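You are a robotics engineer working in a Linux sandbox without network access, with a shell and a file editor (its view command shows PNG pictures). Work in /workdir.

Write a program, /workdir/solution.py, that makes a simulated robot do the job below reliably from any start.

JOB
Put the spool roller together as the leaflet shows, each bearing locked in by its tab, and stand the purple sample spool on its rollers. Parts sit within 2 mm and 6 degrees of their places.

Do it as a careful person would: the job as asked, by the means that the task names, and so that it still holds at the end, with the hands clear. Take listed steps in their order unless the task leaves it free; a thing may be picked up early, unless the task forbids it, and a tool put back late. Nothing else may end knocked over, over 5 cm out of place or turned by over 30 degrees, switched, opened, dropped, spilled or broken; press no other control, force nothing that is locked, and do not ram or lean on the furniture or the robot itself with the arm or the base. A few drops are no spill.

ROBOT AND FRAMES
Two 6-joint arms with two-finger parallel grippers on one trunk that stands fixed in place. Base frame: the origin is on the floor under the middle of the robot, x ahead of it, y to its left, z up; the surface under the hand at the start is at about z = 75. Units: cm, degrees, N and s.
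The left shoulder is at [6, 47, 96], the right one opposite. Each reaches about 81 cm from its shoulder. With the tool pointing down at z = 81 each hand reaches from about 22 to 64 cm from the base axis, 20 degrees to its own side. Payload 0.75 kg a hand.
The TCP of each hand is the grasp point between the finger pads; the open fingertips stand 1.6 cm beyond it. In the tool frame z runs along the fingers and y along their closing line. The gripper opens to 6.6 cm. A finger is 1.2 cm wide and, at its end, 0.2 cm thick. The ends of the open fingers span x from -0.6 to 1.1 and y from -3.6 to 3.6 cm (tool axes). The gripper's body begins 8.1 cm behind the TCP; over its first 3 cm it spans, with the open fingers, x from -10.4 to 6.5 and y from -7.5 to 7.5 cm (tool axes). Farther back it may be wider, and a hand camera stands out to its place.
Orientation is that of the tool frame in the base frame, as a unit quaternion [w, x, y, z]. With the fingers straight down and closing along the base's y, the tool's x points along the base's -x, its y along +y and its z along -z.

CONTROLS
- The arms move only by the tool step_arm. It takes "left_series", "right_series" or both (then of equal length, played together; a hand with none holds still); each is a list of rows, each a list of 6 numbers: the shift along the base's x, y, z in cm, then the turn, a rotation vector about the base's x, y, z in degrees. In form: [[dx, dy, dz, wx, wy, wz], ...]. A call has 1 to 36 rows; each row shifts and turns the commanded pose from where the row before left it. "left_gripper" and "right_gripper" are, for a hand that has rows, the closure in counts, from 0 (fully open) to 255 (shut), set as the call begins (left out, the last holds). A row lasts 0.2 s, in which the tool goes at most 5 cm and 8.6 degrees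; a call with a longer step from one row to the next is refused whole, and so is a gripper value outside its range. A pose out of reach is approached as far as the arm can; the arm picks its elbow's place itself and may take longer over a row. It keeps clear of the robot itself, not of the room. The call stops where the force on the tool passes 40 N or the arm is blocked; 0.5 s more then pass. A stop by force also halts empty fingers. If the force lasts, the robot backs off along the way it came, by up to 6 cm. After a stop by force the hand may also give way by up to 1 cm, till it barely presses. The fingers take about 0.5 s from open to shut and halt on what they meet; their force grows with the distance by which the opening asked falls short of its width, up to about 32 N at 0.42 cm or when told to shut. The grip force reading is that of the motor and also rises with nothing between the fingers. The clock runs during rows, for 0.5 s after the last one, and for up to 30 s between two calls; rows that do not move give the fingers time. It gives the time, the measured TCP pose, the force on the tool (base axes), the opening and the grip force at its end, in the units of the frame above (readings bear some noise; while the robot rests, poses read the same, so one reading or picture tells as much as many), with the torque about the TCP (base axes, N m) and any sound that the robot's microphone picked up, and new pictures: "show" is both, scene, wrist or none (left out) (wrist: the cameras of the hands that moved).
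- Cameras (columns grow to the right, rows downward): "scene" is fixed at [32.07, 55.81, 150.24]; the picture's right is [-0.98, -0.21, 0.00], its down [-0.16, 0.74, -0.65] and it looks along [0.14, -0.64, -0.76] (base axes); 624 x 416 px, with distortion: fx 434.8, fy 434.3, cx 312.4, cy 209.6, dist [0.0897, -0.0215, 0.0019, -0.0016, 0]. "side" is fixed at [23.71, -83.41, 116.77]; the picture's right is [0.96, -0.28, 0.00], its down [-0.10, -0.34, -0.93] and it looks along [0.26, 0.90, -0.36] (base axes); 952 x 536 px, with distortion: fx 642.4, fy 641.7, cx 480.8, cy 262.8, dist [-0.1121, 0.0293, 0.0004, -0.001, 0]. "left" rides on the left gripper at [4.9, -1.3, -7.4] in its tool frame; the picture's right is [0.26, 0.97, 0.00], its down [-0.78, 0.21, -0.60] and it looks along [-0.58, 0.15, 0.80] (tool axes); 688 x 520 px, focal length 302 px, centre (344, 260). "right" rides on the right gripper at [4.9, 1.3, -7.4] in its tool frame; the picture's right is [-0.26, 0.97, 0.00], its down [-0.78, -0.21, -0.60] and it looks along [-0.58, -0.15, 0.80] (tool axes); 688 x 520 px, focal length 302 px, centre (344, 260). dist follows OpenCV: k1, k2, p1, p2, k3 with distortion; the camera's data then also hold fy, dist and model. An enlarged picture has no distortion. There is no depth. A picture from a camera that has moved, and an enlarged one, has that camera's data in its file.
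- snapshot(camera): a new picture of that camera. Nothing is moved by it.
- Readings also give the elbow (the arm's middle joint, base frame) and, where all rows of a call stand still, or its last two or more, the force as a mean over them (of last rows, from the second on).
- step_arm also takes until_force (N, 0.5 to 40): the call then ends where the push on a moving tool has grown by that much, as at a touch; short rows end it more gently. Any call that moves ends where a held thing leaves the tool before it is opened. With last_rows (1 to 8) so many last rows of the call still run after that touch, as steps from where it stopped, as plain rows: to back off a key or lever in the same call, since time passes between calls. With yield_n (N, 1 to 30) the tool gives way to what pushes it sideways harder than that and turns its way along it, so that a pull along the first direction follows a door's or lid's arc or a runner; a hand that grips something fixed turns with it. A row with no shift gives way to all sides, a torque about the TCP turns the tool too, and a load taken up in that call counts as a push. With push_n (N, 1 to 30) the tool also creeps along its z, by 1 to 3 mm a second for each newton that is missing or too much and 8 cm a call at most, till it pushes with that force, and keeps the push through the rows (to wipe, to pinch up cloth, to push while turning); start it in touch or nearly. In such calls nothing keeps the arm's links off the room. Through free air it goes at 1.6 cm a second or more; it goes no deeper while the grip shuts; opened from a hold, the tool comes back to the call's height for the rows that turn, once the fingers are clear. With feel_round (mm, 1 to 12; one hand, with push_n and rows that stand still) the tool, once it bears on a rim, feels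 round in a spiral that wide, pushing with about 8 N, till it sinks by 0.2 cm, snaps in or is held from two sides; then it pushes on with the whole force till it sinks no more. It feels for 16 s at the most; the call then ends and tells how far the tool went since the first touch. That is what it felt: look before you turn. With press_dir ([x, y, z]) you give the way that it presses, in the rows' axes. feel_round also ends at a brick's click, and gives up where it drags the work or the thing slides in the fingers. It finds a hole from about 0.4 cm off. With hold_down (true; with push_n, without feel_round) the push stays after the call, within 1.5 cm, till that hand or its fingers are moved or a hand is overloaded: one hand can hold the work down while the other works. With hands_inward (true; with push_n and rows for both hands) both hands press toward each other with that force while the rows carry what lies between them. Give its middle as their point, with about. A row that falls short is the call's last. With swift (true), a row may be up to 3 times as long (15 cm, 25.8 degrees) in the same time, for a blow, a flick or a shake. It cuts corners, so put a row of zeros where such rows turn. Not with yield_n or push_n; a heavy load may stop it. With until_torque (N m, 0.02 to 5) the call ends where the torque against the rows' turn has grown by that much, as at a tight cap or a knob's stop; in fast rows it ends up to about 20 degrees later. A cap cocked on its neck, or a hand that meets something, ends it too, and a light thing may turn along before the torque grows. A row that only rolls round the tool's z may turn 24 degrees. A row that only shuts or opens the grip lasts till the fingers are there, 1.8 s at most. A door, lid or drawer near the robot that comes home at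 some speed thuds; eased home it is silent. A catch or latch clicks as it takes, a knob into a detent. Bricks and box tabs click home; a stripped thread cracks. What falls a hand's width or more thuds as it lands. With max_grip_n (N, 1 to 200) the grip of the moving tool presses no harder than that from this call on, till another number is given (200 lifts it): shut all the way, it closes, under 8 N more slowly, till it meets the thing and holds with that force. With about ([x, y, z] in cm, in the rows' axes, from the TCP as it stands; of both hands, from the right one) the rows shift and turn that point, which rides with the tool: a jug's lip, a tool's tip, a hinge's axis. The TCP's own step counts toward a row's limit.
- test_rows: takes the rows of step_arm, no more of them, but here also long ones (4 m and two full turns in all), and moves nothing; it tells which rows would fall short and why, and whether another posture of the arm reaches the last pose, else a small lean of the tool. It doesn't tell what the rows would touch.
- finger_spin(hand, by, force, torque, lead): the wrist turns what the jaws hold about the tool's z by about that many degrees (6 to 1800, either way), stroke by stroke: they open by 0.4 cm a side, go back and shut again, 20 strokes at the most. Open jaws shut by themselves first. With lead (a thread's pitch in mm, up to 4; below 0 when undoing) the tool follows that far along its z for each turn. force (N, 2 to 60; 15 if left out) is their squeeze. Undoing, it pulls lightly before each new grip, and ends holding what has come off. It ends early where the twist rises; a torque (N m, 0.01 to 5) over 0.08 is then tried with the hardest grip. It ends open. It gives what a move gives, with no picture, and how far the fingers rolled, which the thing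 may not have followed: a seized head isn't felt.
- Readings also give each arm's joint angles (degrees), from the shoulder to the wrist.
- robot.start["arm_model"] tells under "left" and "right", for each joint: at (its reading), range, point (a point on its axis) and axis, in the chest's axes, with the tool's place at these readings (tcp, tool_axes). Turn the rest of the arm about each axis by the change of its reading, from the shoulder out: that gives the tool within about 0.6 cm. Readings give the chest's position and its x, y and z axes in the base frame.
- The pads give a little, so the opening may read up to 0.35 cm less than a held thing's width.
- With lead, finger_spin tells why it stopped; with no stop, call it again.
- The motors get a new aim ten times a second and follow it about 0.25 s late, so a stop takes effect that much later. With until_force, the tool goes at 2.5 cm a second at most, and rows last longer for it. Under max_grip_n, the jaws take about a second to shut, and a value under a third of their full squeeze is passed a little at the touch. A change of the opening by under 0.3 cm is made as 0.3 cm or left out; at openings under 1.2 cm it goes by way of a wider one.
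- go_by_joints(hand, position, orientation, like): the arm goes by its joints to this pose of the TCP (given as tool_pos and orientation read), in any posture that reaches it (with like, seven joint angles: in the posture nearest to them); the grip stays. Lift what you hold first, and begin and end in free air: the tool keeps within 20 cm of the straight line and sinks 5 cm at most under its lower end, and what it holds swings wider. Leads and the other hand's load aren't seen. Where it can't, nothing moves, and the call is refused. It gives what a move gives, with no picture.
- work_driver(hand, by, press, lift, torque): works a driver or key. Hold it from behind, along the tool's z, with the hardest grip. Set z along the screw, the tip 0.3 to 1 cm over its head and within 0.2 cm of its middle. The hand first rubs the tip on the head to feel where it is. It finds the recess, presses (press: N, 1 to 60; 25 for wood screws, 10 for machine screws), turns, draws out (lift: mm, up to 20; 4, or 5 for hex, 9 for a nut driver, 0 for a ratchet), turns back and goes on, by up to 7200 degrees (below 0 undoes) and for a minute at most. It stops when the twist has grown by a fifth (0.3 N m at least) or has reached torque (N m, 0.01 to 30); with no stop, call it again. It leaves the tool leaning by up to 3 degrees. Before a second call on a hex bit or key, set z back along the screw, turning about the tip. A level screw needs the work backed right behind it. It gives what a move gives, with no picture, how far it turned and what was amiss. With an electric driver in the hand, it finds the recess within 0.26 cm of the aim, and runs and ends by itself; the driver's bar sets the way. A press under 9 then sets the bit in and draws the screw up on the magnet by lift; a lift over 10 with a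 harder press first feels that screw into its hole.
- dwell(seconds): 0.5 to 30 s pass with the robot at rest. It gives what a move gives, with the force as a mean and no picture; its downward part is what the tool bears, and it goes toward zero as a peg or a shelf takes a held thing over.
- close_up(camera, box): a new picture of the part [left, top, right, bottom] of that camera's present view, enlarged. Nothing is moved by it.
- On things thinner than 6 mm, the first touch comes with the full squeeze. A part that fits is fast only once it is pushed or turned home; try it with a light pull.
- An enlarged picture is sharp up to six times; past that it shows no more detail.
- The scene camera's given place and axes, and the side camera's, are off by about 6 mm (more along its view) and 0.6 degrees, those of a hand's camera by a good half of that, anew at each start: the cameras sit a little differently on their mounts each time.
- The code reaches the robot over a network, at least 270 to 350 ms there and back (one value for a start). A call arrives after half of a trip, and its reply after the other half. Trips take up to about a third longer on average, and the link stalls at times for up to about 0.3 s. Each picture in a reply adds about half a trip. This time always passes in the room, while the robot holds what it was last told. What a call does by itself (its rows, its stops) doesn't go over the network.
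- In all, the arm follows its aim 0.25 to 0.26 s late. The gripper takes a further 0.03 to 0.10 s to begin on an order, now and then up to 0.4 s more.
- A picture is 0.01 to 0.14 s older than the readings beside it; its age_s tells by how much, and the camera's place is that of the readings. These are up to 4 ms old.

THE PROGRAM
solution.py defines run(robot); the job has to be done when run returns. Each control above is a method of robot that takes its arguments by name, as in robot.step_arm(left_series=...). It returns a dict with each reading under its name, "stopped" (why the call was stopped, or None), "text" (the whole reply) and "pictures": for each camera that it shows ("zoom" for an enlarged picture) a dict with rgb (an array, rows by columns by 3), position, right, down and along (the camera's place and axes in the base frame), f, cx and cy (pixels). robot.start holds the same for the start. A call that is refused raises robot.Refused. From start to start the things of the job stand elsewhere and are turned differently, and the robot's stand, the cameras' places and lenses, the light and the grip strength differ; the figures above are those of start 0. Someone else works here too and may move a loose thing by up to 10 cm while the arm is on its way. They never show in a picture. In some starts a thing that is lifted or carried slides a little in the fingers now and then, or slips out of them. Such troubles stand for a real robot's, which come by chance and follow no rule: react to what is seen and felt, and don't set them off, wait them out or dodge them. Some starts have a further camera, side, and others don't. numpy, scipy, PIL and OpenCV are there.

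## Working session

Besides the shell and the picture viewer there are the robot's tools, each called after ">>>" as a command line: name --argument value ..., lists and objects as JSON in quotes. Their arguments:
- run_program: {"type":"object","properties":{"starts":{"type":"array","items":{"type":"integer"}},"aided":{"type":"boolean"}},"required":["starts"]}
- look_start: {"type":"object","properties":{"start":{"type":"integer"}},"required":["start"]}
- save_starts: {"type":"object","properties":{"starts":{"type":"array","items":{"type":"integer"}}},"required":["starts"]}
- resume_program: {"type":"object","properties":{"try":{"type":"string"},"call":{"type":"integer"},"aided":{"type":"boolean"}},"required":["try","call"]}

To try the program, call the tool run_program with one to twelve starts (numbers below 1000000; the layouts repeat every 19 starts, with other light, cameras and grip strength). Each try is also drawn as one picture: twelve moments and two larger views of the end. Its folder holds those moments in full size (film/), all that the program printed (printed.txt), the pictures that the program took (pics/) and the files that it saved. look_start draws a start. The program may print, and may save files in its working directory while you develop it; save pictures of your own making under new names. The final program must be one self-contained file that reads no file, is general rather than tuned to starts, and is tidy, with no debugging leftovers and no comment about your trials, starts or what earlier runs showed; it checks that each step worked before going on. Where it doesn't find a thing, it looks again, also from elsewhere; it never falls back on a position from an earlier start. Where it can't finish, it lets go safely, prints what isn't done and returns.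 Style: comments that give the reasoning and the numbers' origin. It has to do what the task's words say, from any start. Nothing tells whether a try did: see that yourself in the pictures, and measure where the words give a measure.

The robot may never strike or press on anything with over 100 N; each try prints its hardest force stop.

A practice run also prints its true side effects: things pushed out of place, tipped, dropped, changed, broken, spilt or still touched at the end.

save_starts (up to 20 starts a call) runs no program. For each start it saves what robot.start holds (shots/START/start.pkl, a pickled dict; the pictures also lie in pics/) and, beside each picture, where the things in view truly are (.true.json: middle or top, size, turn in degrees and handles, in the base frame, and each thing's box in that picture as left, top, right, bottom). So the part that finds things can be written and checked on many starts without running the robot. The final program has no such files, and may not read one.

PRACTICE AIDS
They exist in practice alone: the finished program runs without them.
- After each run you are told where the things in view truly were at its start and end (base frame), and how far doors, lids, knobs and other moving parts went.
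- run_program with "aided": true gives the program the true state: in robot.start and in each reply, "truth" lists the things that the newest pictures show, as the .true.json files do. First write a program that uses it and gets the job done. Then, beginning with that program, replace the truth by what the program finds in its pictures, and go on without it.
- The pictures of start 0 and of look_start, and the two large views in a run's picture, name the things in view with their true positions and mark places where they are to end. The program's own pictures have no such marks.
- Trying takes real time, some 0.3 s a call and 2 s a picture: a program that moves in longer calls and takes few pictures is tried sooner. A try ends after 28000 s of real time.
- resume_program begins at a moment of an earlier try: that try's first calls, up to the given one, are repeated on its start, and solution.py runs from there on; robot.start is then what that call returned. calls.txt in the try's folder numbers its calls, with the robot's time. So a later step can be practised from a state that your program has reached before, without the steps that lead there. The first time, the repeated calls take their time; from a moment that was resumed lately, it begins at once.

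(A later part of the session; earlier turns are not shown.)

```bash
cd /workdir/dev; cat src/70_cell* src/80_plan*
```

```text
class Failed(Exception):
    """A step did not work."""


class Bench:
    """Both arms and what is known of the things on the bench: moving, looking and finding."""

    def __init__(self, robot):
        self.robot = robot
        self.arms = self.left, self.right = Arm(robot, 'left'), Arm(robot, 'right')
        self.things, self.trays, self.walls = [], [], [(STAND, np.eye(4))]

    def all(self, kind):
        return [thing for thing in self.things if thing.kind is kind]

    def other(self, arm):
        return self.right if arm is self.left else self.left

    def bodies(self, *without):
        skip = [*without] + [arm.held for arm in self.arms]
        fixtures = [(shape, tray @ T) for tray, members in zip(self.trays, FIXTURES) for shape, T in members]
        return [(t.shape, t.T) for t in self.things if t not in skip] + fixtures + self.walls

    def floor(self, point, kind):
        """The height of what lies under such a part at a point: the base, a tray, or else the bench."""
        if kind is not BASE and any(np.abs(carry(inv(base.T), point)[:2]).max() < 6.5 for base in self.all(BASE)):
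            return TABLE + BASE_TOP
        inside = [np.abs(carry(inv(tray), point)[:2] - (0, TRAY_Y)) < (10, 16.5) for tray in self.trays]
        return TRAY_FLOOR if not self.trays or np.all(inside, axis=1).any() else TABLE

    def front(self):
        """The trays' near edge; the bench ends 2 cm before it."""
        return min([tray[0, 3] for tray in self.trays] or [23]) - 10.2

    def travel(self, arm, goal, alone=True):
        """Go up, across by the joints and down to goal, no higher than clearance needs; an empty hand opens."""
        other = self.other(arm)
        if alone and norm(other.tool[:2, 3] - goal[:2, 3]) < 45:
            self.park(other)
        start, others = arm.tool, self.bodies() + other.body(other.tool, other.gap)
        gap, ways = arm.gap if arm.held else OPEN, []
        for height in min(start[2, 3], goal[2, 3]) + np.array([0, 2, 4, 7, 10, 14, 19, 25]):
            high_start, high_goal = (shifted(T, UP * max(0, height - T[2, 3])) for T in (start, goal))
            a, b = arm.joints_for(high_start), arm.joints_for(high_goal)
            n = math.ceil(max(np.abs(b - a).max() / 8, norm(high_goal[:3, 3] - high_start[:3, 3]) / 2, 1))
            path = arm.line(high_start) if high_start[2, 3] > start[2, 3] else []
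            path += [a + (b - a) * (i + 1) / n for i in range(n)]
            path += arm.line(goal, high_goal) if high_goal[2, 3] > goal[2, 3] else []
            short = 0.0
            for T in map(arm.tool_at, path):
                # The arm trails its aim by a good centimetre at speed; near the ends it is slow.
                wanted = min(1.5, 0.3 * norm(T[:3, 3] - start[:3, 3]), 0.3 * norm(T[:3, 3] - goal[:3, 3]))
                short += wanted - clearance(arm.body(T, gap), others, wanted) if wanted > 0.1 else 0
            ways.append((short, path))
            if short < 0.01:
                break
        arm.follow(min(ways, key=lambda way: way[0])[1], 3.0 if arm.held else 4.0, rest=3, gap=None if arm.held else OPEN)

    def park(self, arm):
        goal = pose(DOWN, (27, 36 * arm.side, 103))
        if norm(arm.tool[:3, 3] - goal[:3, 3]) > 3:
            self.travel(arm, goal, alone=False)

    def view(self, arm, target, way, distance):
        """Bring the camera to about that way from target, which then shows just past the fingertips.

        Gives False if the arm can't.
        """
        eye = arm.mount[:3, 3]
        line = unit(np.array([PAD_X, 0, 6.0]) - eye)
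        poses = []
        for yaw, pitch, roll in itertools.product(range(-180, 180, 20), range(-30, 51, 10), (-25, 0, 25)):
            R = rot((0, 0, yaw)) @ rot((0, -pitch, 0)) @ rot((roll, 0, 0)) @ DOWN
            T = pose(R, target - R @ (eye + line * distance))
            off = angle(-R @ line, way)
            if off < 35 and T[2, 3] > TABLE + 10:
                poses.append((off + 0.1 * abs(roll) + 0.04 * np.abs(arm.joints_for(T) - arm.q).max(), T))
        others = self.bodies()
        for _, T in sorted(poses, key=lambda p: p[0]):
            if arm.room(T) > 2 and clearance(arm.body(T, OPEN), others, 3) >= 3:
                self.travel(arm, T)
                return True
        return False

    def blockers(self, arm, picture, *without):
        """What may hide a thing from this arm's camera."""
        other = self.other(arm)
        return picture.fingers + self.bodies(*without) + other.body(other.tool, other.gap)

    def rested(self, kind, picture, fit, others):
        """A pose seen, made exact by the floor that the part rests on, unless it leans on something."""
        T, info, share = fit
        middle = carry(T, kind.shape.centre)
        resting = kind.settled(T, self.floor(middle, kind))
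        fused, misfit = fuse(resting, spread([2, 2, 0.07, 1, 1, 20]), T, info)
        if misfit < 4:
            return fused
        low = carry(resting, kind.shape.centre)
        resting = shifted(resting, picture.on_level(picture.project(middle), low[2]) - low)
        fitted, _, fitting = picture.fit(kind.shape, resting, spread([0.3, 0.3, 0.003, 0.1, 0.1, 5]), others, 6, kind)
        as_good = fitting > share - 0.08 and picture.shows(kind, fitted, fitting, others, 0.35) and not kind.overlaps(fitted, others)
        return fitted if as_good or middle[2] < low[2] - 0.5 else T

    def look(self, arm, thing, reach, picture=None):
        """Find a loose thing again within reach of where it was, from where the arm is."""
        kind = thing.kind
        picture = picture or arm.picture(thing.centre, kind.shape.radius + 0.3 + reach)
        others = self.blockers(arm, picture, thing)
        guesses = [about(thing.centre, (0, 0, yaw)) @ T for yaw in (0, -10, 10)
                   for T in (thing.T, kind.settled(thing.T, self.floor(thing.centre, kind)))]
        T, _, share = fit = picture.match(kind, guesses, reach, others)
        if not picture.shows(kind, T, share, others, 0.35):
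            return False
        thing.T = self.rested(kind, picture, fit, others)
        return True

    def look_round(self, arm, thing):
        """Find a thing again, and its tray and neighbours, which the fingers have to pass."""
        picture = arm.picture(thing.centre, thing.shape.radius + 4)
        for i, members in enumerate(FIXTURES):
            if norm(carry(self.trays[i], (0, TRAY_Y, 0)) - thing.centre) < 15:
                holders = joined(TAB, [member for member in members if member[0] is not TRAY])
                others = picture.fingers + [(t.shape, t.T) for t in self.things]
                T, info, share = picture.match(holders, self.trays[i:i + 1], 0.8, others, 1)
                if share > 0.6:
                    self.trays[i] = level(fuse(self.trays[i], spread([0.4, 0.4, 0.05, 0.3, 0.3, 1]), T, info)[0], TRAY_FLOOR)
        for near in self.things:
            if near is not thing and near.seat is None and norm(near.centre - thing.centre) < thing.shape.radius + near.shape.radius + 2:
                self.look(arm, near, 0.8, picture)
        return self.look(arm, thing, 1.2)

    def vantage(self, arm, T, shape, U, enough, *without):
        """T, or a pose beside it, from which the camera sees enough of a shape at U past fingers and load."""
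        others, gap, seen = self.bodies(), arm.gap if arm.held else OPEN, []
        for by in [(0, 0, 0)] + [(*p, r / 3) for r in (3, 6, 9) for p in polygon(0, r, 8)]:
            V = shifted(T, by)
            if not seen or (arm.room(V) > 0 and clearance(arm.body(V, gap), others, 0.7) >= 0.7):
                hiding = arm.fingers(V, gap) + arm.load(V) + self.bodies(*without)
                seen.append((View(V @ arm.mount).in_view(shape, U, hiding), V))
                if seen[-1][0] > enough:
                    break
        return max(seen, key=lambda s: s[0])[1]

    def recognise(self, arm, kind, poses, reach):
        """Take an enlarged picture of a likely place, and note the part if it is there."""
        picture = arm.picture(carry(poses[0], kind.shape.centre), kind.shape.radius + reach)
        others = self.blockers(arm, picture)
        T, _, share = fit = picture.match(kind, poses, reach, others)
        if kind is BASE and share > 0.6:
            # Only the square hole tells the base's two ends apart.
            T, _, share = fit = picture.best_fit(kind, [T @ pose((0, 0, a)) for a in (0, 90, 180, 270)], LOOSE, others)
        if not picture.shows(kind, T, share, others, 0.55 if kind is BEARING else 0.65):
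            return None
        if kind is BEARING and picture.spill(kind, T, others) > 0.28:
            return None
        T = self.rested(kind, picture, fit, others) if self.trays else T
        # A part that lines up with a known one of its kind is that one, seen again.
        beyond = 2 * carry(T, kind.inside) - picture.camera[:3, 3]
        if (picture.hidden(beyond, [(t.shape, t.T) for t in self.all(kind)]).mean() > 0.35
                or kind.overlaps(T, [(t.shape, t.T) for t in self.things])):
            return None
        self.things.append(Thing(kind, T))
        return self.things[-1]

    def scan(self, arm, target, kinds, radius=13):
        """Look for the missing parts of these kinds in a picture round target."""
        picture = arm.picture(target, radius)
        hands = self.blockers(arm, picture, *self.things)
        for kind in self.missing(kinds):
            for pixel in picture.candidates(kind):
                floor = self.floor(picture.on_level(pixel, TABLE + BASE_TOP + kind.height / 2), kind)
                middle = picture.on_level(pixel, floor + kind.height / 2)
                # The floor of the room, in front of the bench, is reddish too.
                if (not self.missing([kind]) or middle[0] < self.front() - 2 or norm((middle - target)[:2]) > radius
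                        or picture.hidden(middle[None], [(t.shape, t.T) for t in self.things] + hands)[0]):
                    continue
                others = self.blockers(arm, picture)
                T, _, share = picture.match(kind, kind.poses((*middle[:2], floor)), 0.6 * kind.shape.radius + 0.4, others)
                if (share > 0.55 and picture.in_view(kind.shape, T, others) > 0.3
                        and picture.coloured(kind, T, others) > (0.1 if kind.painted else 0.45)):
                    poses = kind.poses((*carry(T, kind.shape.centre)[:2], floor))
                    self.recognise(arm, kind, [T] + poses, 0.3 * kind.shape.radius + 0.5)

    def missing(self, kinds=PARTS):
        return [kind for kind in kinds if len(self.all(kind)) < PARTS[kind]]

    def hunt(self, kinds, targets, radius=13, distance=30, rounds=4):
        """Look at these places, from a new side in each round, till no part of these kinds is missing."""
        for turn, target in itertools.product(range(rounds), targets):
            if not self.missing(kinds):
                break
            for arm in sorted(self.arms, key=lambda arm: (bool(arm.held), norm(target - arm.shoulder))):
                if self.view(arm, target, arm.sight(target, (-45, 135, 10, 80)[turn], 25), distance):
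                    self.scan(arm, target, kinds, radius)
                    break
        return not self.missing(kinds)

    def find_again(self, thing):
        """Hunt for a thing that is not where it was: there first, then in wider and wider rings."""
        self.things.remove(thing)
        middle, known = np.r_[thing.centre[:2], TABLE + 1], list(self.things)
        for radius, count in ((0, 1), (9, 4), (20, 8)):
            targets = [middle + np.r_[p, 0] for p in polygon(0, radius, count)]
            if self.hunt([thing.kind], targets, rounds=2):
                found = min((t for t in self.things if t not in known), key=lambda t: norm(t.centre - middle))
                thing.T = found.T
                self.things[self.things.index(found)] = thing
                return
        raise Failed(f'a {thing.kind.name} is not to be found')

    def calibrate(self):
        """Find the two frames, and from many views of them what each arm's readings are off by."""
        targets = [np.array([x, y, TABLE + 3.0]) for x, y in ((42, 14), (42, -18), (50, 0), (34, 0), (42, 28), (42, -32))]
        if not self.hunt([FRAME], targets, radius=22, distance=40):
            raise Failed('the two side frames are not to be found')
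        frames = sorted(self.all(FRAME), key=lambda frame: -frame.centre[1])
        calibration, marks = Calibration(self.arms), {}
        # Eight views with the hand turned and tilted in all ways fix an arm's errors; a view of
        # the other arm's frame then puts both arms into the same world.
        own = ((0, 30, 24), (50, 20, 19), (100, 40, 26), (75, 5, 22), (30, 50, 24), (-20, 10, 30), (-70, 25, 22), (-120, 10, 20))
        for arm, frame, views in ((self.left, frames[0], own), (self.right, frames[1], own),
                                  (self.right, frames[0], ((0, 35, 36), (-30, 40, 40))),
                                  (self.left, frames[1], ((0, 35, 36), (-30, 40, 40)))):
            good = 0
            for turn, tilt, distance in views * 2:
                if good == len(views):
                    break
                if not self.view(arm, frame.centre, arm.sight(frame.centre, -turn, tilt), distance):
                    continue
                reach = 3.5 if good < 2 else 1.2
                picture = arm.picture(frame.centre, 5.3 + reach)
                others = picture.fingers + [(FRAME_HOLDER, frame.T)] * (good >= 2)
                turned = [about(frame.centre, (0, 0, yaw)) @ frame.T for yaw in (-10, -5, 0, 5, 10)]
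                T, _, share = picture.match(FRAME, turned, reach, picture.fingers, 3)
                T, info, share = picture.fit(FRAME.shape, T, spread([1, 1, 1, 4, 4, 4]),
                                             picture.fingers + [(FRAME_HOLDER, T)], 5)
                if share < SURE:
                    before = frame.centre
                    self.find_again(frame)
                    if norm(frame.centre - before) > (4 if good < 2 else 1):
                        marks.pop(frame, None)
                    continue
                if frame not in marks:
                    marks[frame] = calibration.add_mark(FRAME.settled(T, TRAY_FLOOR))
                calibration.add_view(arm, marks[frame], picture.camera, T, info, spread([0.015] * 3 + [0.08] * 3))
                calibration.solve()
                for thing, mark in marks.items():
                    thing.T = calibration.marks[mark][0]
                good += 1
                if views is own and good in (6, 8):
                    self.view_fingers(arm, calibration, 3.0 if good == 6 else OPEN)
            if good < len(views) // 2:
                raise Failed(f'the {arm.name} camera has too few good views of a frame')
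        self.trays = [level(frame.T, TRAY_FLOOR) for frame in frames]
        self.walls.append((CLUTTER, pose(at=(max(tray[0, 3] for tray in self.trays), 0, 0))))

    def view_fingers(self, arm, calibration, gap):
        """The fingertips in the picture tell where the camera sits on the hand."""
        if gap < OPEN:
            arm.grip(gap)
        picture = arm.picture(carry(arm.tool, (0.3, 0, 0.6)), max(2.4, 0.375 * gap + 1))
        T, info, share = picture.fit(fingertips_shape(arm.gap), arm.tool, spread([0.15] * 3 + [0.4] * 3), reach=12)
        if share > 0.8:
            calibration.add_view(arm, None, picture.camera, T, info, spread([0.01, 0.01, 0.03, 0.4, 0.4, 0.4]))
            calibration.solve()

    def survey(self):
        """Find all parts that are missing: on the trays, and the base between them."""
        between = (self.trays[0][:3, 3] + self.trays[1][:3, 3]) / 2
        for tray in self.trays[::-1]:
            self.hunt(PARTS, [carry(tray, (0, y, 1)) for y in (21, 9)], rounds=1)
        self.hunt([BASE], [between + (x, y, 1) for x, y in ((6, 0), (14, 0), (6, 7), (6, -7))], 18, 34)
        targets = [carry(tray, (0, y, 1)) for tray in self.trays[::-1] for y in (10, 22)]
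        if not self.hunt(PARTS, targets):
            self.hunt(PARTS, [t + (x, 0, 0) for t in [between] + targets for x in (-9, 9)], rounds=2)
        if self.missing():
            raise Failed('not to be found: ' + ', '.join(kind.name for kind in self.missing()))


HOVER = 7.0
BARRED = 100.0


def strain(arm, T):
    """How awkward a tool pose is: by its lean, the camera's slant and the room that the joints have left."""
    lean = angle(T[:3, 2], -UP)
    room = min(arm.room(T), arm.room(shifted(T, 4 * UP)), 4 * (62 - lean)) if lean < 67 else -99
    if room < 0:
        return BARRED * (1 - room / 8)
    slant = angle(T[:3, :3] @ ((PAD_X, 0, 2) - arm.mount[:3, 3]), -UP)
    return (lean / 30) ** 2 + max(0, slant - 50) / 15 + 0.3 * max(0, 10 - room) - 0.02 * arm.side * T[1, 3] + 1


def crowding(arm, T, gap, others):
    """A cost for how near the hand comes to other things at T, and where it hovers behind that."""
    cost, back = 0.0, back_off(T, HOVER)
    for bodies, least, wanted in ((arm.fingers(T, gap), 0.04, 0.35), (arm.bulk(T), 0.3, 1.3),
                                  (arm.fingers(back, OPEN) + arm.bulk(back), 0.3, 1.0)):
        room = clearance(bodies, others, wanted)
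        if room < least:
            return BARRED * (1 + (least - room) / (least + 0.12))
        cost += 3 * ((wanted - room) / (wanted - least)) ** 2
    return cost


def best_stance(arm, kind, poses, grasp, others, limit=BARRED):
    """The cheapest way under limit to have a grasp on a part at one of the poses: (cost, index, turn)."""
    found = [(strain(arm, T @ turn @ grasp.pose), i, turn) for i, T in enumerate(poses) for turn in TURNS[kind]
             if T[2, :3] @ turn[:3, :3] @ grasp.pose[:3, 2] < -0.45]
    best = (limit, None, None)
    for cost, i, turn in sorted(found, key=lambda f: f[0]):
        if cost >= best[0]:
            break
        cost += crowding(arm, poses[i] @ turn @ grasp.pose, grasp.gap, others)
        if cost < best[0]:
            best = (cost, i, turn)
    return best


Plan = collections.namedtuple('Plan', 'cost arm thing grasp')


def takes(bench, things, arms=None):
    """All ways to take one of the things, the cheapest first."""
    found = []
    for thing, arm in itertools.product(things, arms or bench.arms):
        others = bench.bodies(thing)
        for grasp in GRASPS[thing.kind]:
            cost, _, turn = best_stance(arm, thing.kind, [thing.T], grasp, others)
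            if turn is not None:
                T = thing.T @ turn @ grasp.pose
                # What has been tried on this thing before, and so did not serve, comes last.
                cost += 3 * sum(norm(apart(T, tried)[3:]) < 10 for tried in thing.tried)
                cost += grasp.cost + 0.003 * np.abs(arm.joints_for(T) - arm.q).max()
                found.append(Plan(cost, arm, thing, grasp._replace(pose=turn @ grasp.pose)))
    return sorted(found, key=lambda take: take.cost)


def best_plan(bench, options, goals):
    """The cheapest of these ways to take a thing with which it can be put at one of the goals, or None."""
    best, limit = None, BARRED
    for take in options:
        if take.cost >= limit:
            break
        cost, i, _ = best_stance(take.arm, take.thing.kind, goals, take.grasp, bench.bodies(take.thing), limit - take.cost)
        if i is not None:
            limit = take.cost + cost
            best = take._replace(cost=limit)
    return best


def free_spots(bench, thing):
    """Poses in which the thing could lie clear of all else: on the trays, or on the bench between them."""
    middle = (bench.trays[0][:3, 3] + bench.trays[1][:3, 3]) / 2
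    places = [carry(tray, (x, y, 0)) for y in (3.1, 15) for x in (0, -3, 3, -6, 6) for tray in bench.trays[::-1]]
    places += [np.r_[middle[:2] + (x, y), TABLE] for x in (-2, -5, 2, 6, 10) for y in (-8.8, 8.8, 0, -3, 3)]
    others, front = bench.bodies(thing), bench.front()
    # A tab would topple off its blade or its head.
    rests = 1 if thing.kind is TAB else None
    return [T for place in places for T in thing.kind.poses(place, 30, rests) if carry(T, thing.shape.skin)[:, 0].min() > front
            and clearance([(thing.shape, shifted(T, 0.45 * UP))], others, 0.4) >= 0.4]


def relay_plan(bench, things, goals):
    """Where no grasp suits both ends: a way to put a thing down so that one does, as (plan, spot)."""
    found = []
    for thing in things:
        options, now = takes(bench, [thing])[:12], thing.T
        for spot in free_spots(bench, thing) if options else []:
            first = best_plan(bench, options, [spot])
            thing.T = spot
            second = first and best_plan(bench, takes(bench, [thing]), goals)
            thing.T = now
            if second:
                found.append((first._replace(cost=first.cost + second.cost), spot))
            if len(found) >= 5:
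                break
        if found:
            return min(found, key=lambda f: f[0].cost)
    return None, None


class Place:
    """Where a part belongs, in the base's axes; its anchors are the places of the parts that hold it."""

    def __init__(self, kind, T, anchors):
        self.kind, self.T, self.anchors, self.thing = kind, T, anchors, None

    @property
    def out(self):
        """How far out from the middle of its frame a bearing sits."""
        return CRADLE_Y + (inv(self.T) @ self.thing.seat)[1, 3]

    @property
    def home(self):
        return self.kind is not BEARING or self.out < BEARING_Y + 0.06


CRADLE_Y, BEARING_Y, RAILS_Y, TAB_Y, TAB_Z = 1.45, 0.2, 1.19, 0.75, 2.8


def leaflet(base):
    """The places of all parts, in the leaflet's order and in the groups that are built together."""
    frames = [Place(FRAME, flip @ pose(at=(0, SLOT_Y, SLOT_FLOOR)), [base]) for flip in FLIPS]
    rollers = [Place(ROLLER, pose(at=(x, 0, SLOT_FLOOR + SEAT_Z)), frames) for x in (-SEAT_X, SEAT_X)]
    bearings = [[Place(BEARING, frame.T @ pose(at=(m * x, CRADLE_Y, SEAT_Z)), [frame]) for frame, m in zip(frames, (1, -1))]
                for x in (-SEAT_X, SEAT_X)]
    tabs = [Place(TAB, frame.T @ pose(at=(x, TAB_Y, TAB_Z)), [frame]) for frame in frames for x in (-SEAT_X, SEAT_X)]
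    guide = Place(GUIDE, pose(at=(HOLE_X, 0, SLOT_FLOOR)), [base])
    spool = Place(SPOOL, pose(at=(0, 0, SLOT_FLOOR + SEAT_Z + math.sqrt((6.47 + 0.9) ** 2 - SEAT_X ** 2))), frames + rollers)
    return [frames, rollers, *bearings, tabs, [guide], [spool]]
```

```bash
cd /workdir/dev; cat src/85_hands*
```

```text
class Hands(Bench):
    """Taking a part, carrying it and letting it go."""

    def loose(self, kind):
        return [thing for thing in self.all(kind) if thing.seat is None]

    def fetch(self, kind, goals):
        """Take a loose part of this kind so that it can be put at one of the goals; gives the arm."""
        for _ in range(6):
            if not self.loose(kind):
                self.survey()
            things = self.loose(kind)
            # One that lies where a part is to go would be in the way of the others.
            things = [thing for thing in things if any(norm(thing.centre - carry(T, kind.shape.centre))
                                                       < 2 * kind.shape.radius for T in goals)] or things
            plan, spot = best_plan(self, takes(self, things), goals), None
            if plan is None:
                plan, spot = relay_plan(self, things, goals)
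            if plan is None:
                self.find_again(things[0])
                raise Failed(f'no grasp suits the {kind.name}')
            plan = self.approach(plan, goals if spot is None else [spot])
            if plan:
                self.take(plan)
                if spot is None:
                    return plan.arm
                self.put_down(plan.arm, [spot])
        raise Failed(f'the {kind.name} does not come to lie handily')

    def approach(self, plan, goals):
        """Hover over the thing and look; gives the plan that suits what is seen there, or None."""
        arm, thing = plan.arm, plan.thing
        for _ in range(3):
            self.travel(arm, self.vantage(arm, back_off(thing.T @ plan.grasp.pose, HOVER), thing.shape, thing.T, 0.75, thing))
            if not self.look_round(arm, thing):
                before = thing.centre
                self.find_again(thing)
                if norm(thing.centre - before) > 0.6:
                    return None
            plan = best_plan(self, takes(self, [thing], [arm]), goals)
            if plan is None or norm(apart(thing.T @ plan.grasp.pose, arm.tool)[3:]) < 25:
                break
        return plan

    def take(self, plan):
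        _, arm, thing, grasp = plan
        T = thing.T @ grasp.pose
        thing.tried.append(T)
        if norm(arm.tool[:3, 3] - back_off(T, HOVER)[:3, 3]) > 2:
            self.travel(arm, back_off(T, HOVER))
        arm.grip(grasp.gap)
        arm.move(back_off(T, 2.2), speed=1.5)
        picture = arm.picture(thing.centre, thing.shape.radius + 0.8)
        if picture.coloured(thing.kind, thing.T, self.blockers(arm, picture, thing), 1.0) < (0.1 if thing.kind.painted else 0.5):
            raise Failed(f'the {thing.kind.name} is no longer there')
        for back in (1.0, 0):
            arm.move(back_off(T, back), speed=0.5, rest=1)
            arm.settle(back_off(T, back))
        if norm(carry(arm.tool, PAD) - carry(T, PAD)) > 0.35:
            raise Failed(f'the fingers do not get round the {thing.kind.name}')
        arm.grip(0)
        if abs(arm.gap + 0.08 - grasp.width) > 0.25:
            arm.grip(grasp.gap)
            raise Failed(f'the fingers shut to the wrong width for the {thing.kind.name}')
        # The pads centre and square the part; what is off along them stays.
        x, _, z, _, turn, _ = apart(inv(T) @ arm.tool, np.eye(4))
        arm.take_up(thing, grasp, inv(grasp.pose @ pose((0, turn, 0), (x, 0, z))))
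        arm.move(shifted(arm.tool, 2.5 * UP), speed=0.6, learn=0.6)

    def see_hold(self, arm):
        """Measure how the part sits in the fingers; gives False if it has slid."""
        kind, shape = arm.held.kind, arm.held.shape
        picture = arm.picture(carry(arm.tool @ arm.hold, shape.centre), shape.radius + 0.8)
        T0, pads = arm.tool @ arm.hold, arm.tool @ pose(at=PAD)
        cov = spread([0.2, 0.04, 0.2, 2, 6, 2], T0, pads)
        others = arm.fingers() + self.bodies()
        fit = picture.best_fit(kind, [T0], cov, others)
        if not picture.shows(kind, fit[0], fit[2] + 0.04, others, 0):
            slid = [pads @ pose((0, turn, 0), (x, 0, z)) @ inv(pads) @ T0 for turn in (0, -9, 9, -18, 18, -30, 30)
                    for x, z in ((0, 0), (-0.4, 0), (0.4, 0), (0, 0.5))]
            other = picture.best_fit(kind, slid, cov, others)
            if picture.merit(kind, other, others) > picture.merit(kind, fit, others) + 0.1:
                fit = other
        T, info, share = fit
        if share < 0.6:
            raise Failed(f'the {arm.held.kind.name} does not show between the fingers')
        fused, misfit = fuse(T0, spread([0.08, 0.04, 0.08, 2, 3, 2], T0, pads), T, info)
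        arm.hold = inv(arm.tool) @ (fused if misfit < 4 else T)
        step = apart(arm.tool @ arm.hold, T0)
        return norm(step[:3]) < 0.5 and norm(step[3:]) < 8

    def bring(self, arm, goals, height):
        """Carry the held part to that height over the handiest of the goals; gives its index."""
        for _ in range(3):
            _, i, turn = best_stance(arm, arm.held.kind, goals, arm.grasp._replace(pose=inv(arm.hold)), self.bodies(), 2 * BARRED)
            if i is None:
                raise Failed(f'the {arm.held.kind.name} sits badly in the fingers')
            arm.hold = arm.hold @ inv(turn)
            self.travel(arm, shifted(goals[i], height * UP) @ inv(arm.hold))
            if self.see_hold(arm):
                return i
        raise Failed(f'the {arm.held.kind.name} keeps sliding')

    def let_go(self, arm):
        """Ease off, open as far as there is room, and draw back: the hand strays by up to 4 mm as it starts."""
        thing, arm.sag = arm.held, arm.empty_sag.copy()
        arm.press(np.zeros(3))
        T, others = arm.tool, self.bodies()
        gaps = [arm.grasp.gap + more for more in (0, 0.6, 1.2) if arm.grasp.gap + more <= OPEN]
        arm.grip(max(gaps, key=lambda gap: 0.1 * gap + min(0.3, clearance(arm.fingers(T, gap), others))))
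        arm.put_off()
        if thing.kind is BEARING:
            # Straight up, so that a finger that brushes it does not draw it off its cradle.
            arm.move(shifted(T, 2 * UP), speed=0.5, rest=0)
        arm.move(back_off(T, HOVER), speed=1.2)
        arm.grip(OPEN)

    def lower(self, arm, T):
        """Set the held part down, with the tool at T."""
        thing = arm.held
        arm.move(shifted(T, 0.7 * UP), speed=1)
        arm.settle(shifted(T, 0.7 * UP))
        arm.glide(shifted(T, -0.25 * UP))
        self.let_go(arm)
        if not self.look(arm, thing, 1.2):
            self.find_again(thing)

    def put_down(self, arm, spots):
        self.lower(arm, spots[self.bring(arm, spots, 2.5)] @ inv(arm.hold))

    def put_aside(self, arm):
        """Lay the held part at a free spot: in a way in which it rests, or else just as it hangs."""
        spots = free_spots(self, arm.held)
        try:
            return self.put_down(arm, spots)
        except Failed:
            if not arm.held:
                raise
        others = self.bodies()
        for spot, R in itertools.product(spots, [arm.tool[:3, :3]] + [rot(yaw * UP) @ DOWN for yaw in range(0, 360, 45)]):
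            low = min(carry(U, shape.skin)[:, 2].min() for shape, U in arm.fingers(pose(R)) + arm.load(pose(R)))
            middle, floor = carry(spot, arm.held.shape.centre), carry(spot, arm.held.shape.skin)[:, 2].min()
            T = pose(R, np.r_[(middle - carry(pose(R) @ arm.hold, arm.held.shape.centre))[:2], floor - low])
            if arm.room(T) > 0 and clearance(arm.body(shifted(T, 0.5 * UP), arm.grasp.gap), others, 0.4) >= 0.4:
                self.travel(arm, shifted(T, 2.5 * UP))
                return self.lower(arm, T)
        raise Failed(f'there is no room to lay the {arm.held.kind.name} down')
```

```bash
cd /workdir/dev; cat src/90_job*
```

```text
RIMS = {FRAME: 0.9, ROLLER: 2.9, BEARING: 0.5, TAB: 2.2, GUIDE: 0.9, SPOOL: 0.44}
DITHER = [(0, 0)] * 3 + [*polygon(0, 0.07, 4), (0, 0), *polygon(0, 0.12, 6), (0, 0), *polygon(0, 0.18, 6)]
PUSH_WAY = rot((-48, 0, 0)) @ -UP
STAND_BY = (0, 4.5, 2.8)
PUSHES = [grasp_pose(np.array([0, 0.45, -0.11]), m * np.cross(X, PUSH_WAY), PUSH_WAY, 0) for m in (1, -1)]


class Pusher:
    """One hand's shut fingertips before a bearing. Places are where the bearing's middle would be if it touched them."""

    def __init__(self, arm, axis):
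        self.arm, self.axis, self.trim = arm, axis, np.zeros(3)
        self.stance = min(PUSHES, key=lambda P: strain(arm, axis @ P))

    def tool(self, *at):
        return self.axis @ pose(at=at) @ self.stance

    @property
    def tip(self):
        return (inv(self.axis) @ self.arm.tool @ inv(self.stance))[:3, 3]


def push(pushers, step, height, force):
    """Move both tips in by step, and press with force besides; gives their mean distance from the frames' middles."""
    play({p.arm: p.arm.pressing(p.tool(*(p.trim + (0, p.tip[1] - step, height))), -force * p.axis[:3, 1]) for p in pushers})
    for p in pushers:
        p.trim -= (p.tip - height * UP) * (0.6, 0, 0.5)
    return np.mean([p.tip[1] for p in pushers])


class Job(Hands):
    """Building the spool roller."""

    def __init__(self, robot):
        super().__init__(robot)
        self.foot = Place(BASE, np.eye(4), [])
        self.groups = leaflet(self.foot)

    @property
    def base(self):
        return self.foot.thing

    def built(self):
        return [thing for thing in self.things if thing.seat is not None]

    def set_base(self, T):
        for thing in self.built():
            thing.T = T @ thing.seat

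    def place_base(self):
        if self.missing([BASE]):
            self.survey()
        base, = self.all(BASE)
        (x, y), (u, v) = (tray[:2, 3] for tray in self.trays)
        middle = (max(min(x, u) - 3.4, 34), (y + v) / 2 - np.clip((y + v) / 2, -1.5, 1.5), TABLE)
        goals = [pose((0, 0, turn), middle) for turn in ((0, 180) if middle[0] < 42 else (0,))]

        def handy():
            return any(norm(step[:3]) < 3 and abs(step[5]) < 15 for step in (apart(goal, base.T) for goal in goals))

        if self.holder() or not handy():
            self.put_down(self.holder() or self.fetch(BASE, goals), goals)
        if not handy():
            raise Failed('the base does not stand where both arms can work at it')
        self.foot.thing, base.seat = base, np.eye(4)

    def holder(self):
        return next((arm for arm in self.arms if arm.held), None)

    def facing(self, thing):
        """The arm on a built-in part's side of the base, which can look into the housings there."""
        return self.left if thing.centre[1] > self.base.centre[1] else self.right

    def see_assembly(self, arm, anchors, reach=1.2, turns=(0, -4, 4)):
        """Find what is built so far, and then the anchors alone; gives the picture, or None."""
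        built = self.built()
        whole = joined(FRAME if len(built) > 1 else BASE, [(t.shape, t.seat) for t in built])
        part = joined(anchors[0].kind, [(place.thing.shape, place.thing.seat) for place in anchors])
        picture = arm.picture(carry(self.base.T, part.shape.centre), part.shape.radius + reach)
        guesses = [about(self.base.centre, (0, 0, turn)) @ level(self.base.T, TABLE) for turn in turns]
        T, _, share = picture.match(whole, guesses, reach, self.blockers(arm, picture, *built), 2)
        if share < 0.6:
            return None
        self.set_base(T)
        T, info, share = picture.best_fit(part, [T], spread([0.2, 0.2, 0.2, 2, 2, 2]),
                                          self.blockers(arm, picture, *(place.thing for place in anchors)))
        if share < 0.6:
            return None
        self.set_base(fuse(level(T, TABLE), spread([1, 1, 0.08, 1, 1, 5]), T, info)[0])
        return picture

    def locate(self, arm, anchors):
        """See the assembly from where the arm is, or from beside that if the load is in the way."""
        here, things = arm.tool, [place.thing for place in anchors]
        T = self.vantage(arm, here, Group([(t.shape, t.seat) for t in things]), self.base.T, 0.4, *things)
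        if norm(T[:3, 3] - here[:3, 3]) > 1:
            arm.move(T, rest=3)
        picture = self.see_assembly(arm, anchors)
        if picture:
            return picture
        for turn, arm in itertools.product((10, 170, 80, -70), sorted(self.arms, key=lambda arm: bool(arm.held))):
            if self.view(arm, self.base.centre, arm.sight(self.base.centre, turn, 20), 36):
                if self.see_assembly(arm, [self.foot], 12, range(0, 360, 8)):
                    raise Failed('the base has been moved')
        raise Failed('the base is not to be found')

    def tool_for(self, arm, place, *by, motion=np.eye(4)):
        """The tool's pose that has the held part so far from its place, in the place's axes."""
        return self.base.T @ place.T @ pose(at=by) @ motion @ inv(arm.hold)

    def offset(self, arm, place):
        return (inv(self.base.T @ place.T) @ arm.tool @ arm.hold)[:3, 3]

    def aim_anew(self, arm, place):
        arm.move(self.tool_for(arm, place, 0, 0, RIMS[place.kind] + 1.5), speed=1)
        if not self.see_hold(arm):
            raise Failed(f'the {place.kind.name} has slid')
        self.locate(arm, place.anchors)

    def lean_on(self, arm, place, T, force):
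        """Go to the tool pose T, and push on from there with a force in the place's axes."""
        play({arm: arm.pressing(T, (self.base.T @ place.T)[:3, :3] @ force, 5)})

    def peck(self, arm, place):
        """Lower the part on its place till it sinks past the rim."""
        rim, trim, doubt = RIMS[place.kind], np.zeros(2), 0
        for dither in DITHER:
            if doubt >= 4:
                self.aim_anew(arm, place)
                doubt = 0
            x, y = dither - trim
            arm.move(self.tool_for(arm, place, x, y, rim + 0.8), speed=1, rest=1)
            arm.glide(self.tool_for(arm, place, x, y, rim + 0.1))
            miss = self.offset(arm, place)[:2] - dither
            trim += 0.6 * miss
            if norm(miss) > 0.15:
                continue
            arm.glide(self.tool_for(arm, place, x, y, rim - 0.55))
            if self.offset(arm, place)[2] > rim - 0.28:
                arm.press(-5 * UP)
            sunk = rim - self.offset(arm, place)[2]
            if sunk > 0.28:
                return self.seat(arm, place)
            # A part that has sunk with one end only may have turned in the fingers.
            doubt += 4 if sunk > 0.15 else 1
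        raise Failed(f'the {place.kind.name} does not go in')

    def tilt_in(self, arm, place):
        """One flange goes in first and is laid against its frame; that leaves room for the other."""
        side = arm.side * np.sign(self.base.T[1, 1])

        def tool(up, tilt, y):
            return self.tool_for(arm, place, 0, y * side, up, motion=about((0, -3 * side, 0), (tilt * side, 0, 0)))

        arm.move(tool(3.3, 9, 0.15))
        arm.settle(tool(3.3, 9, 0.15), carry(arm.hold, (0, -3 * side, -1.3)))
        for step in ((2.3, 9, 0.15), (2.3, 9, -0.15), (2.1, 0, -0.15), (1.0, 0, -0.05)):
            arm.glide(tool(*step))
        if self.offset(arm, place)[2] > 1.4:
            raise Failed('the roller does not go in')
        self.seat(arm, place)

    def cradle(self, arm, place):
        """The bearing comes down outside the rails, and goes in between them once the cradle has centred it."""
        tips = np.vstack([finger_sections(side)[0] for side in (-1, 1)])
        inmost = CRADLE_Y + carry(inv(arm.hold), tips)[:, 1].min()
        y = np.clip(RAILS_Y + 0.2 - inmost, 0.03, 0.15)
        arm.move(self.tool_for(arm, place, 0, y + 0.5, 2.2), rest=1)
        arm.move(self.tool_for(arm, place, 0, y + 0.4, 0.6), speed=0.8)
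        arm.settle(self.tool_for(arm, place, 0, y + 0.4, 0.6))
        arm.glide(self.tool_for(arm, place, 0, y + 0.2, 0.05))
        self.lean_on(arm, place, self.tool_for(arm, place, 0, y, 0), -0.7 * UP)
        for _ in range(3):
            x, out, z = self.offset(arm, place) - y * Y
            if abs(out) < 0.08 and z < 0.15:
                break
            self.lean_on(arm, place, self.tool_for(arm, place, -0.5 * x, y - 0.7 * out, 0), -1.2 * UP)
        x, out, z = self.offset(arm, place)
        if abs(x) > 0.35 or CRADLE_Y + out > 1.75 or z > 0.3:
            raise Failed('the bearing does not lie in its cradle')

    def corner_in(self, arm, place):
        """One corner of the blade dips in first and finds the frame's face and its post; then the other follows."""
        def tool(side, x, y, dip, tilt):
            return self.tool_for(arm, place, x * side, y, RIMS[TAB] - dip, motion=about((1.5 * side, 0, 0), (0, tilt * side, 0)))

        side = min((1, -1), key=lambda side: strain(arm, tool(side, 0, 0, 0, 18)))
        corner = carry(arm.hold, (1.5 * side, 0, 0))

        def reached():
            return carry(inv(self.base.T @ place.T) @ arm.tool, corner) - (1.5 * side, 0, RIMS[TAB])

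        arm.move(tool(side, -0.7, 0.3, -0.6, 18), speed=1.5)
        arm.settle(tool(side, -0.7, 0.3, -0.6, 18), corner)
        arm.glide(tool(side, -0.7, 0.25, 0.55, 18), speed=0.35)
        self.lean_on(arm, place, tool(side, -0.7, -0.03, 0.55, 18), -0.9 * Y)
        _, face, height = reached()
        if abs(face) > 0.3 or height > -0.3:
            raise Failed('the tab does not find the face of the frame')
        for x, dip, tilt, force in ((-0.15, 0.55, 18, (1, -0.7, 0)), (-0.08, 0.48, 10, (1, -0.6, 0)),
                                    (0, 0.42, 0, (0.9, -0.4, 0)), (0, 0.9, 0, (0.3, -0.1, -1))):
            self.lean_on(arm, place, tool(side, x, face, dip, tilt), np.multiply(force, (side, 1, 1)))
        if reached()[2] > -0.6:
            raise Failed('the tab does not go in')
        self.seat(arm, place)
        if abs(reached()[1] - face) > 0.4:
            raise Failed('the tab is not between its rails')

    def seat(self, arm, place):
        """Go down to the seat in steps too short to build up much force, and rock the part if it binds."""
        x, y, top = self.offset(arm, place)
        for z in np.linspace(top, -0.2, 1 + math.ceil(abs(top + 0.2) / 0.8))[1:]:
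            arm.glide(self.tool_for(arm, place, x, y, z), speed=0.35)
            if self.offset(arm, place)[2] > z + 0.45:
                break
        for x, y in ((0, 0), (1, 0), (-1, 0), (0, 1), (0, -1), (0, 0)):
            if self.offset(arm, place)[2] < 0.15:
                return
            arm.press(self.base.T[:3, :3] @ (1.5 * x, 1.5 * y, -6))
        if self.offset(arm, place)[2] > 0.25:
            raise Failed(f'the {place.kind.name} does not go down')

    def build_in(self, group):
        """Put one more part of this group at its place."""
        free, kind = [place for place in group if not place.thing], group[0].kind
        goals = [self.base.T @ place.T for place in free]
        arm = self.holder() or self.fetch(kind, goals)
        place, thing = free[self.bring(arm, goals, RIMS[kind] + 2)], arm.held
        self.locate(arm, place.anchors)
        {ROLLER: self.tilt_in, BEARING: self.cradle, TAB: self.corner_in}.get(kind, self.peck)(arm, place)
        self.let_go(arm)
        place.thing, thing.seat = thing, place.T
        self.inspect(arm, place)

    def sits(self, arm, place):
        """Whether a picture shows the part at its place, or None if it shows too little of it.

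        A bearing may be anywhere along its cradle.
        """
        thing, kind, T0 = place.thing, place.kind, self.base.T @ place.T
        picture = arm.picture(thing.centre, thing.shape.radius + 1.1)
        others = self.blockers(arm, picture, thing)
        slides, play = (np.arange(BEARING_Y, 1.9, 0.27) - CRADLE_Y, 2.0) if kind is BEARING else ([0], 0.08)
        fit = picture.best_fit(kind, [T0 @ pose(at=y * Y) for y in slides], spread([0.05, 0.1, 0.05, 2, 2, 2], T0), others)
        T, misfit = fuse(T0, spread([0.08, play, 0.08, 2, 2, 2], T0), *fit[:2])
        if misfit > 4 or not picture.shows(kind, fit[0], fit[2], others, 0.3):
            return None if picture.in_view(kind.shape, fit[0], others) < 0.36 else False
        if kind is BEARING:
            thing.seat = place.T @ pose(at=Y * carry(inv(T0), T[:3, 3]))
            self.set_base(self.base.T)
        return True

    def inspect(self, arm, place):
        """Check that a part sits at its place, from other sides too if need be; else note where it is."""
        thing, doubts = place.thing, 0
        for turn in (None, -40, 10, -80):
            if turn is None:
                view, hiding = View(arm.tool @ arm.mount), arm.fingers() + self.bodies(thing)
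                if norm(view.camera[:3, 3] - thing.centre) > 30 or view.in_view(thing.shape, thing.T, hiding) < 0.25:
                    continue
            else:
                arm = self.facing(thing)
                if not self.view(arm, thing.centre, arm.sight(thing.centre, turn, 38), 14 + 2 * thing.shape.radius):
                    continue
            self.locate(arm, place.anchors)
            verdict = self.sits(arm, place)
            if verdict:
                return
            doubts += verdict is False
        if doubts:
            place.thing, thing.seat = None, None
            if not self.look(arm, thing, 1.5):
                self.find_again(thing)
            raise Failed(f'the {thing.kind.name} does not sit right')

    def stand_by(self, pushers):
        """Bring each hand before the bearing on its side; the nearer one first, as it is in the other's way."""
        for p in sorted(pushers, key=lambda p: norm((p.arm.tool[:3, 3] - self.base.centre)[:2])):
            self.travel(p.arm, p.tool(*STAND_BY), alone=False)

    def push_home(self, pair):
        """Push two facing bearings in with both hands at once, so that the base stays where it is."""
        pair, pushers = sorted(pair, key=lambda place: -place.thing.centre[1]), []
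        self.stand_by([Pusher(arm, self.axis(place)) for arm, place in zip(self.arms, pair)])
        for arm, place in zip(self.arms, pair):
            self.inspect(arm, place)
            pushers.append(Pusher(arm, self.axis(place)))
        self.stand_by(pushers)
        for p, place in zip(pushers, pair):
            p.arm.move(p.tool(0, place.out + 1.6, 0.8), gap=0, rest=3)
            p.arm.move(p.tool(0, place.out + 0.55, 0), speed=1)
            p.arm.settle(p.tool(0, place.out + 0.55, 0))
        # A bearing is short for its width and cants like a drawer; it comes free when the push lets up.
        for height, force in ((0, 1), (0.12, 2), (-0.06, 3.5), (0.06, 5)):
            least, idle = math.inf, 0
            while idle < 2:
                out = push(pushers, 0.3 if 1.2 < least < math.inf else 0.14, height, force if idle else 0.3)
                least, idle = min(least, out), idle + 1 if out > least - 0.04 else 0
            push(pushers, -0.3, height, 0)
            if least < BEARING_Y - 0.03:
                break
        for p in pushers:
            p.arm.glide(p.tool(0, max(1.5, p.tip[1] + 0.5), 0.3), speed=0.5)
            p.arm.move(p.tool(*STAND_BY))
            p.arm.grip(OPEN)
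        # The push squeezes the frames too, which may shift the other pair.
        for place in itertools.chain(*self.groups):
            if place.kind is BEARING and place.thing:
                self.inspect(self.facing(place.thing), place)
        if not all(place.home for place in pair):
            raise Failed('a bearing does not go home')

    def axis(self, place):
        return self.base.T @ place.T @ pose(at=-CRADLE_Y * Y)

    def get_ready(self):
        for arm in self.arms:
            arm.take_aim()
        for arm in self.arms:
            self.park(arm)
        self.calibrate()
        self.survey()

    def next_step(self):
        """The first thing in the leaflet's order that is not done, as a function, or None."""
        if not self.trays:
            return self.get_ready
        if not self.base:
            return self.place_base
        for group in self.groups:
            if not all(place.thing for place in group):
                return functools.partial(self.build_in, group)
            if not all(place.home for place in group):
                return functools.partial(self.push_home, group)
        return None

    def recover(self, failures):
        """Draw back from where a step failed, and see to a part that is lost or won't go in."""
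        for arm in self.arms:
            thing, T = arm.held, arm.tool
            if thing and arm.gap < arm.grasp.width / 2:
                arm.put_off()
                thing.T = thing.kind.settled(thing.T, self.floor(thing.centre, thing.kind))
                arm.move(shifted(T, 3 * UP), speed=1)
                self.find_again(thing)
            elif T[2, 3] < TABLE + 9 or clearance(arm.body(T, arm.gap), self.bodies()) < 1:
                arm.move(shifted(T, 3 * UP) if thing else back_off(T, 4), speed=1)
        if self.holder() and failures % 3 == 0:
            self.put_aside(self.holder())

    def work(self):
        """Do step after step; one that fails is taken up again from what is seen then."""
        in_a_row = 0
        for _ in range(30):
            try:
                if in_a_row:
                    self.recover(in_a_row)
                while step := self.next_step():
                    step()
                    in_a_row = 0
                return
            except Exception as trouble:
                print('Trying again:', trouble)
                in_a_row += 1
                if in_a_row > 9:
                    return

    def leave(self):
        """Lay down what a hand still holds, and take both hands out of the way."""
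        for _ in range(3):
            try:
                if self.next_step():
                    self.recover(0)
                for arm in sorted(self.arms, key=lambda arm: abs(arm.tool[1, 3])):
                    self.park(arm)
                return
            except Exception as trouble:
                print('While drawing back:', trouble)

    def undone(self):
        places = [self.foot, *itertools.chain(*self.groups)]
        return collections.Counter(place.kind.name for place in places if not (place.thing and place.home))


def run(robot):
    job = Job(robot)
    job.work()
    job.leave()
    if job.undone():
        print('Not in place:', ', '.join(f'{count} x {name}' for name, count in job.undone().items()))
    else:
        print('The spool roller is put together, and the spool stands on its rollers.')
```

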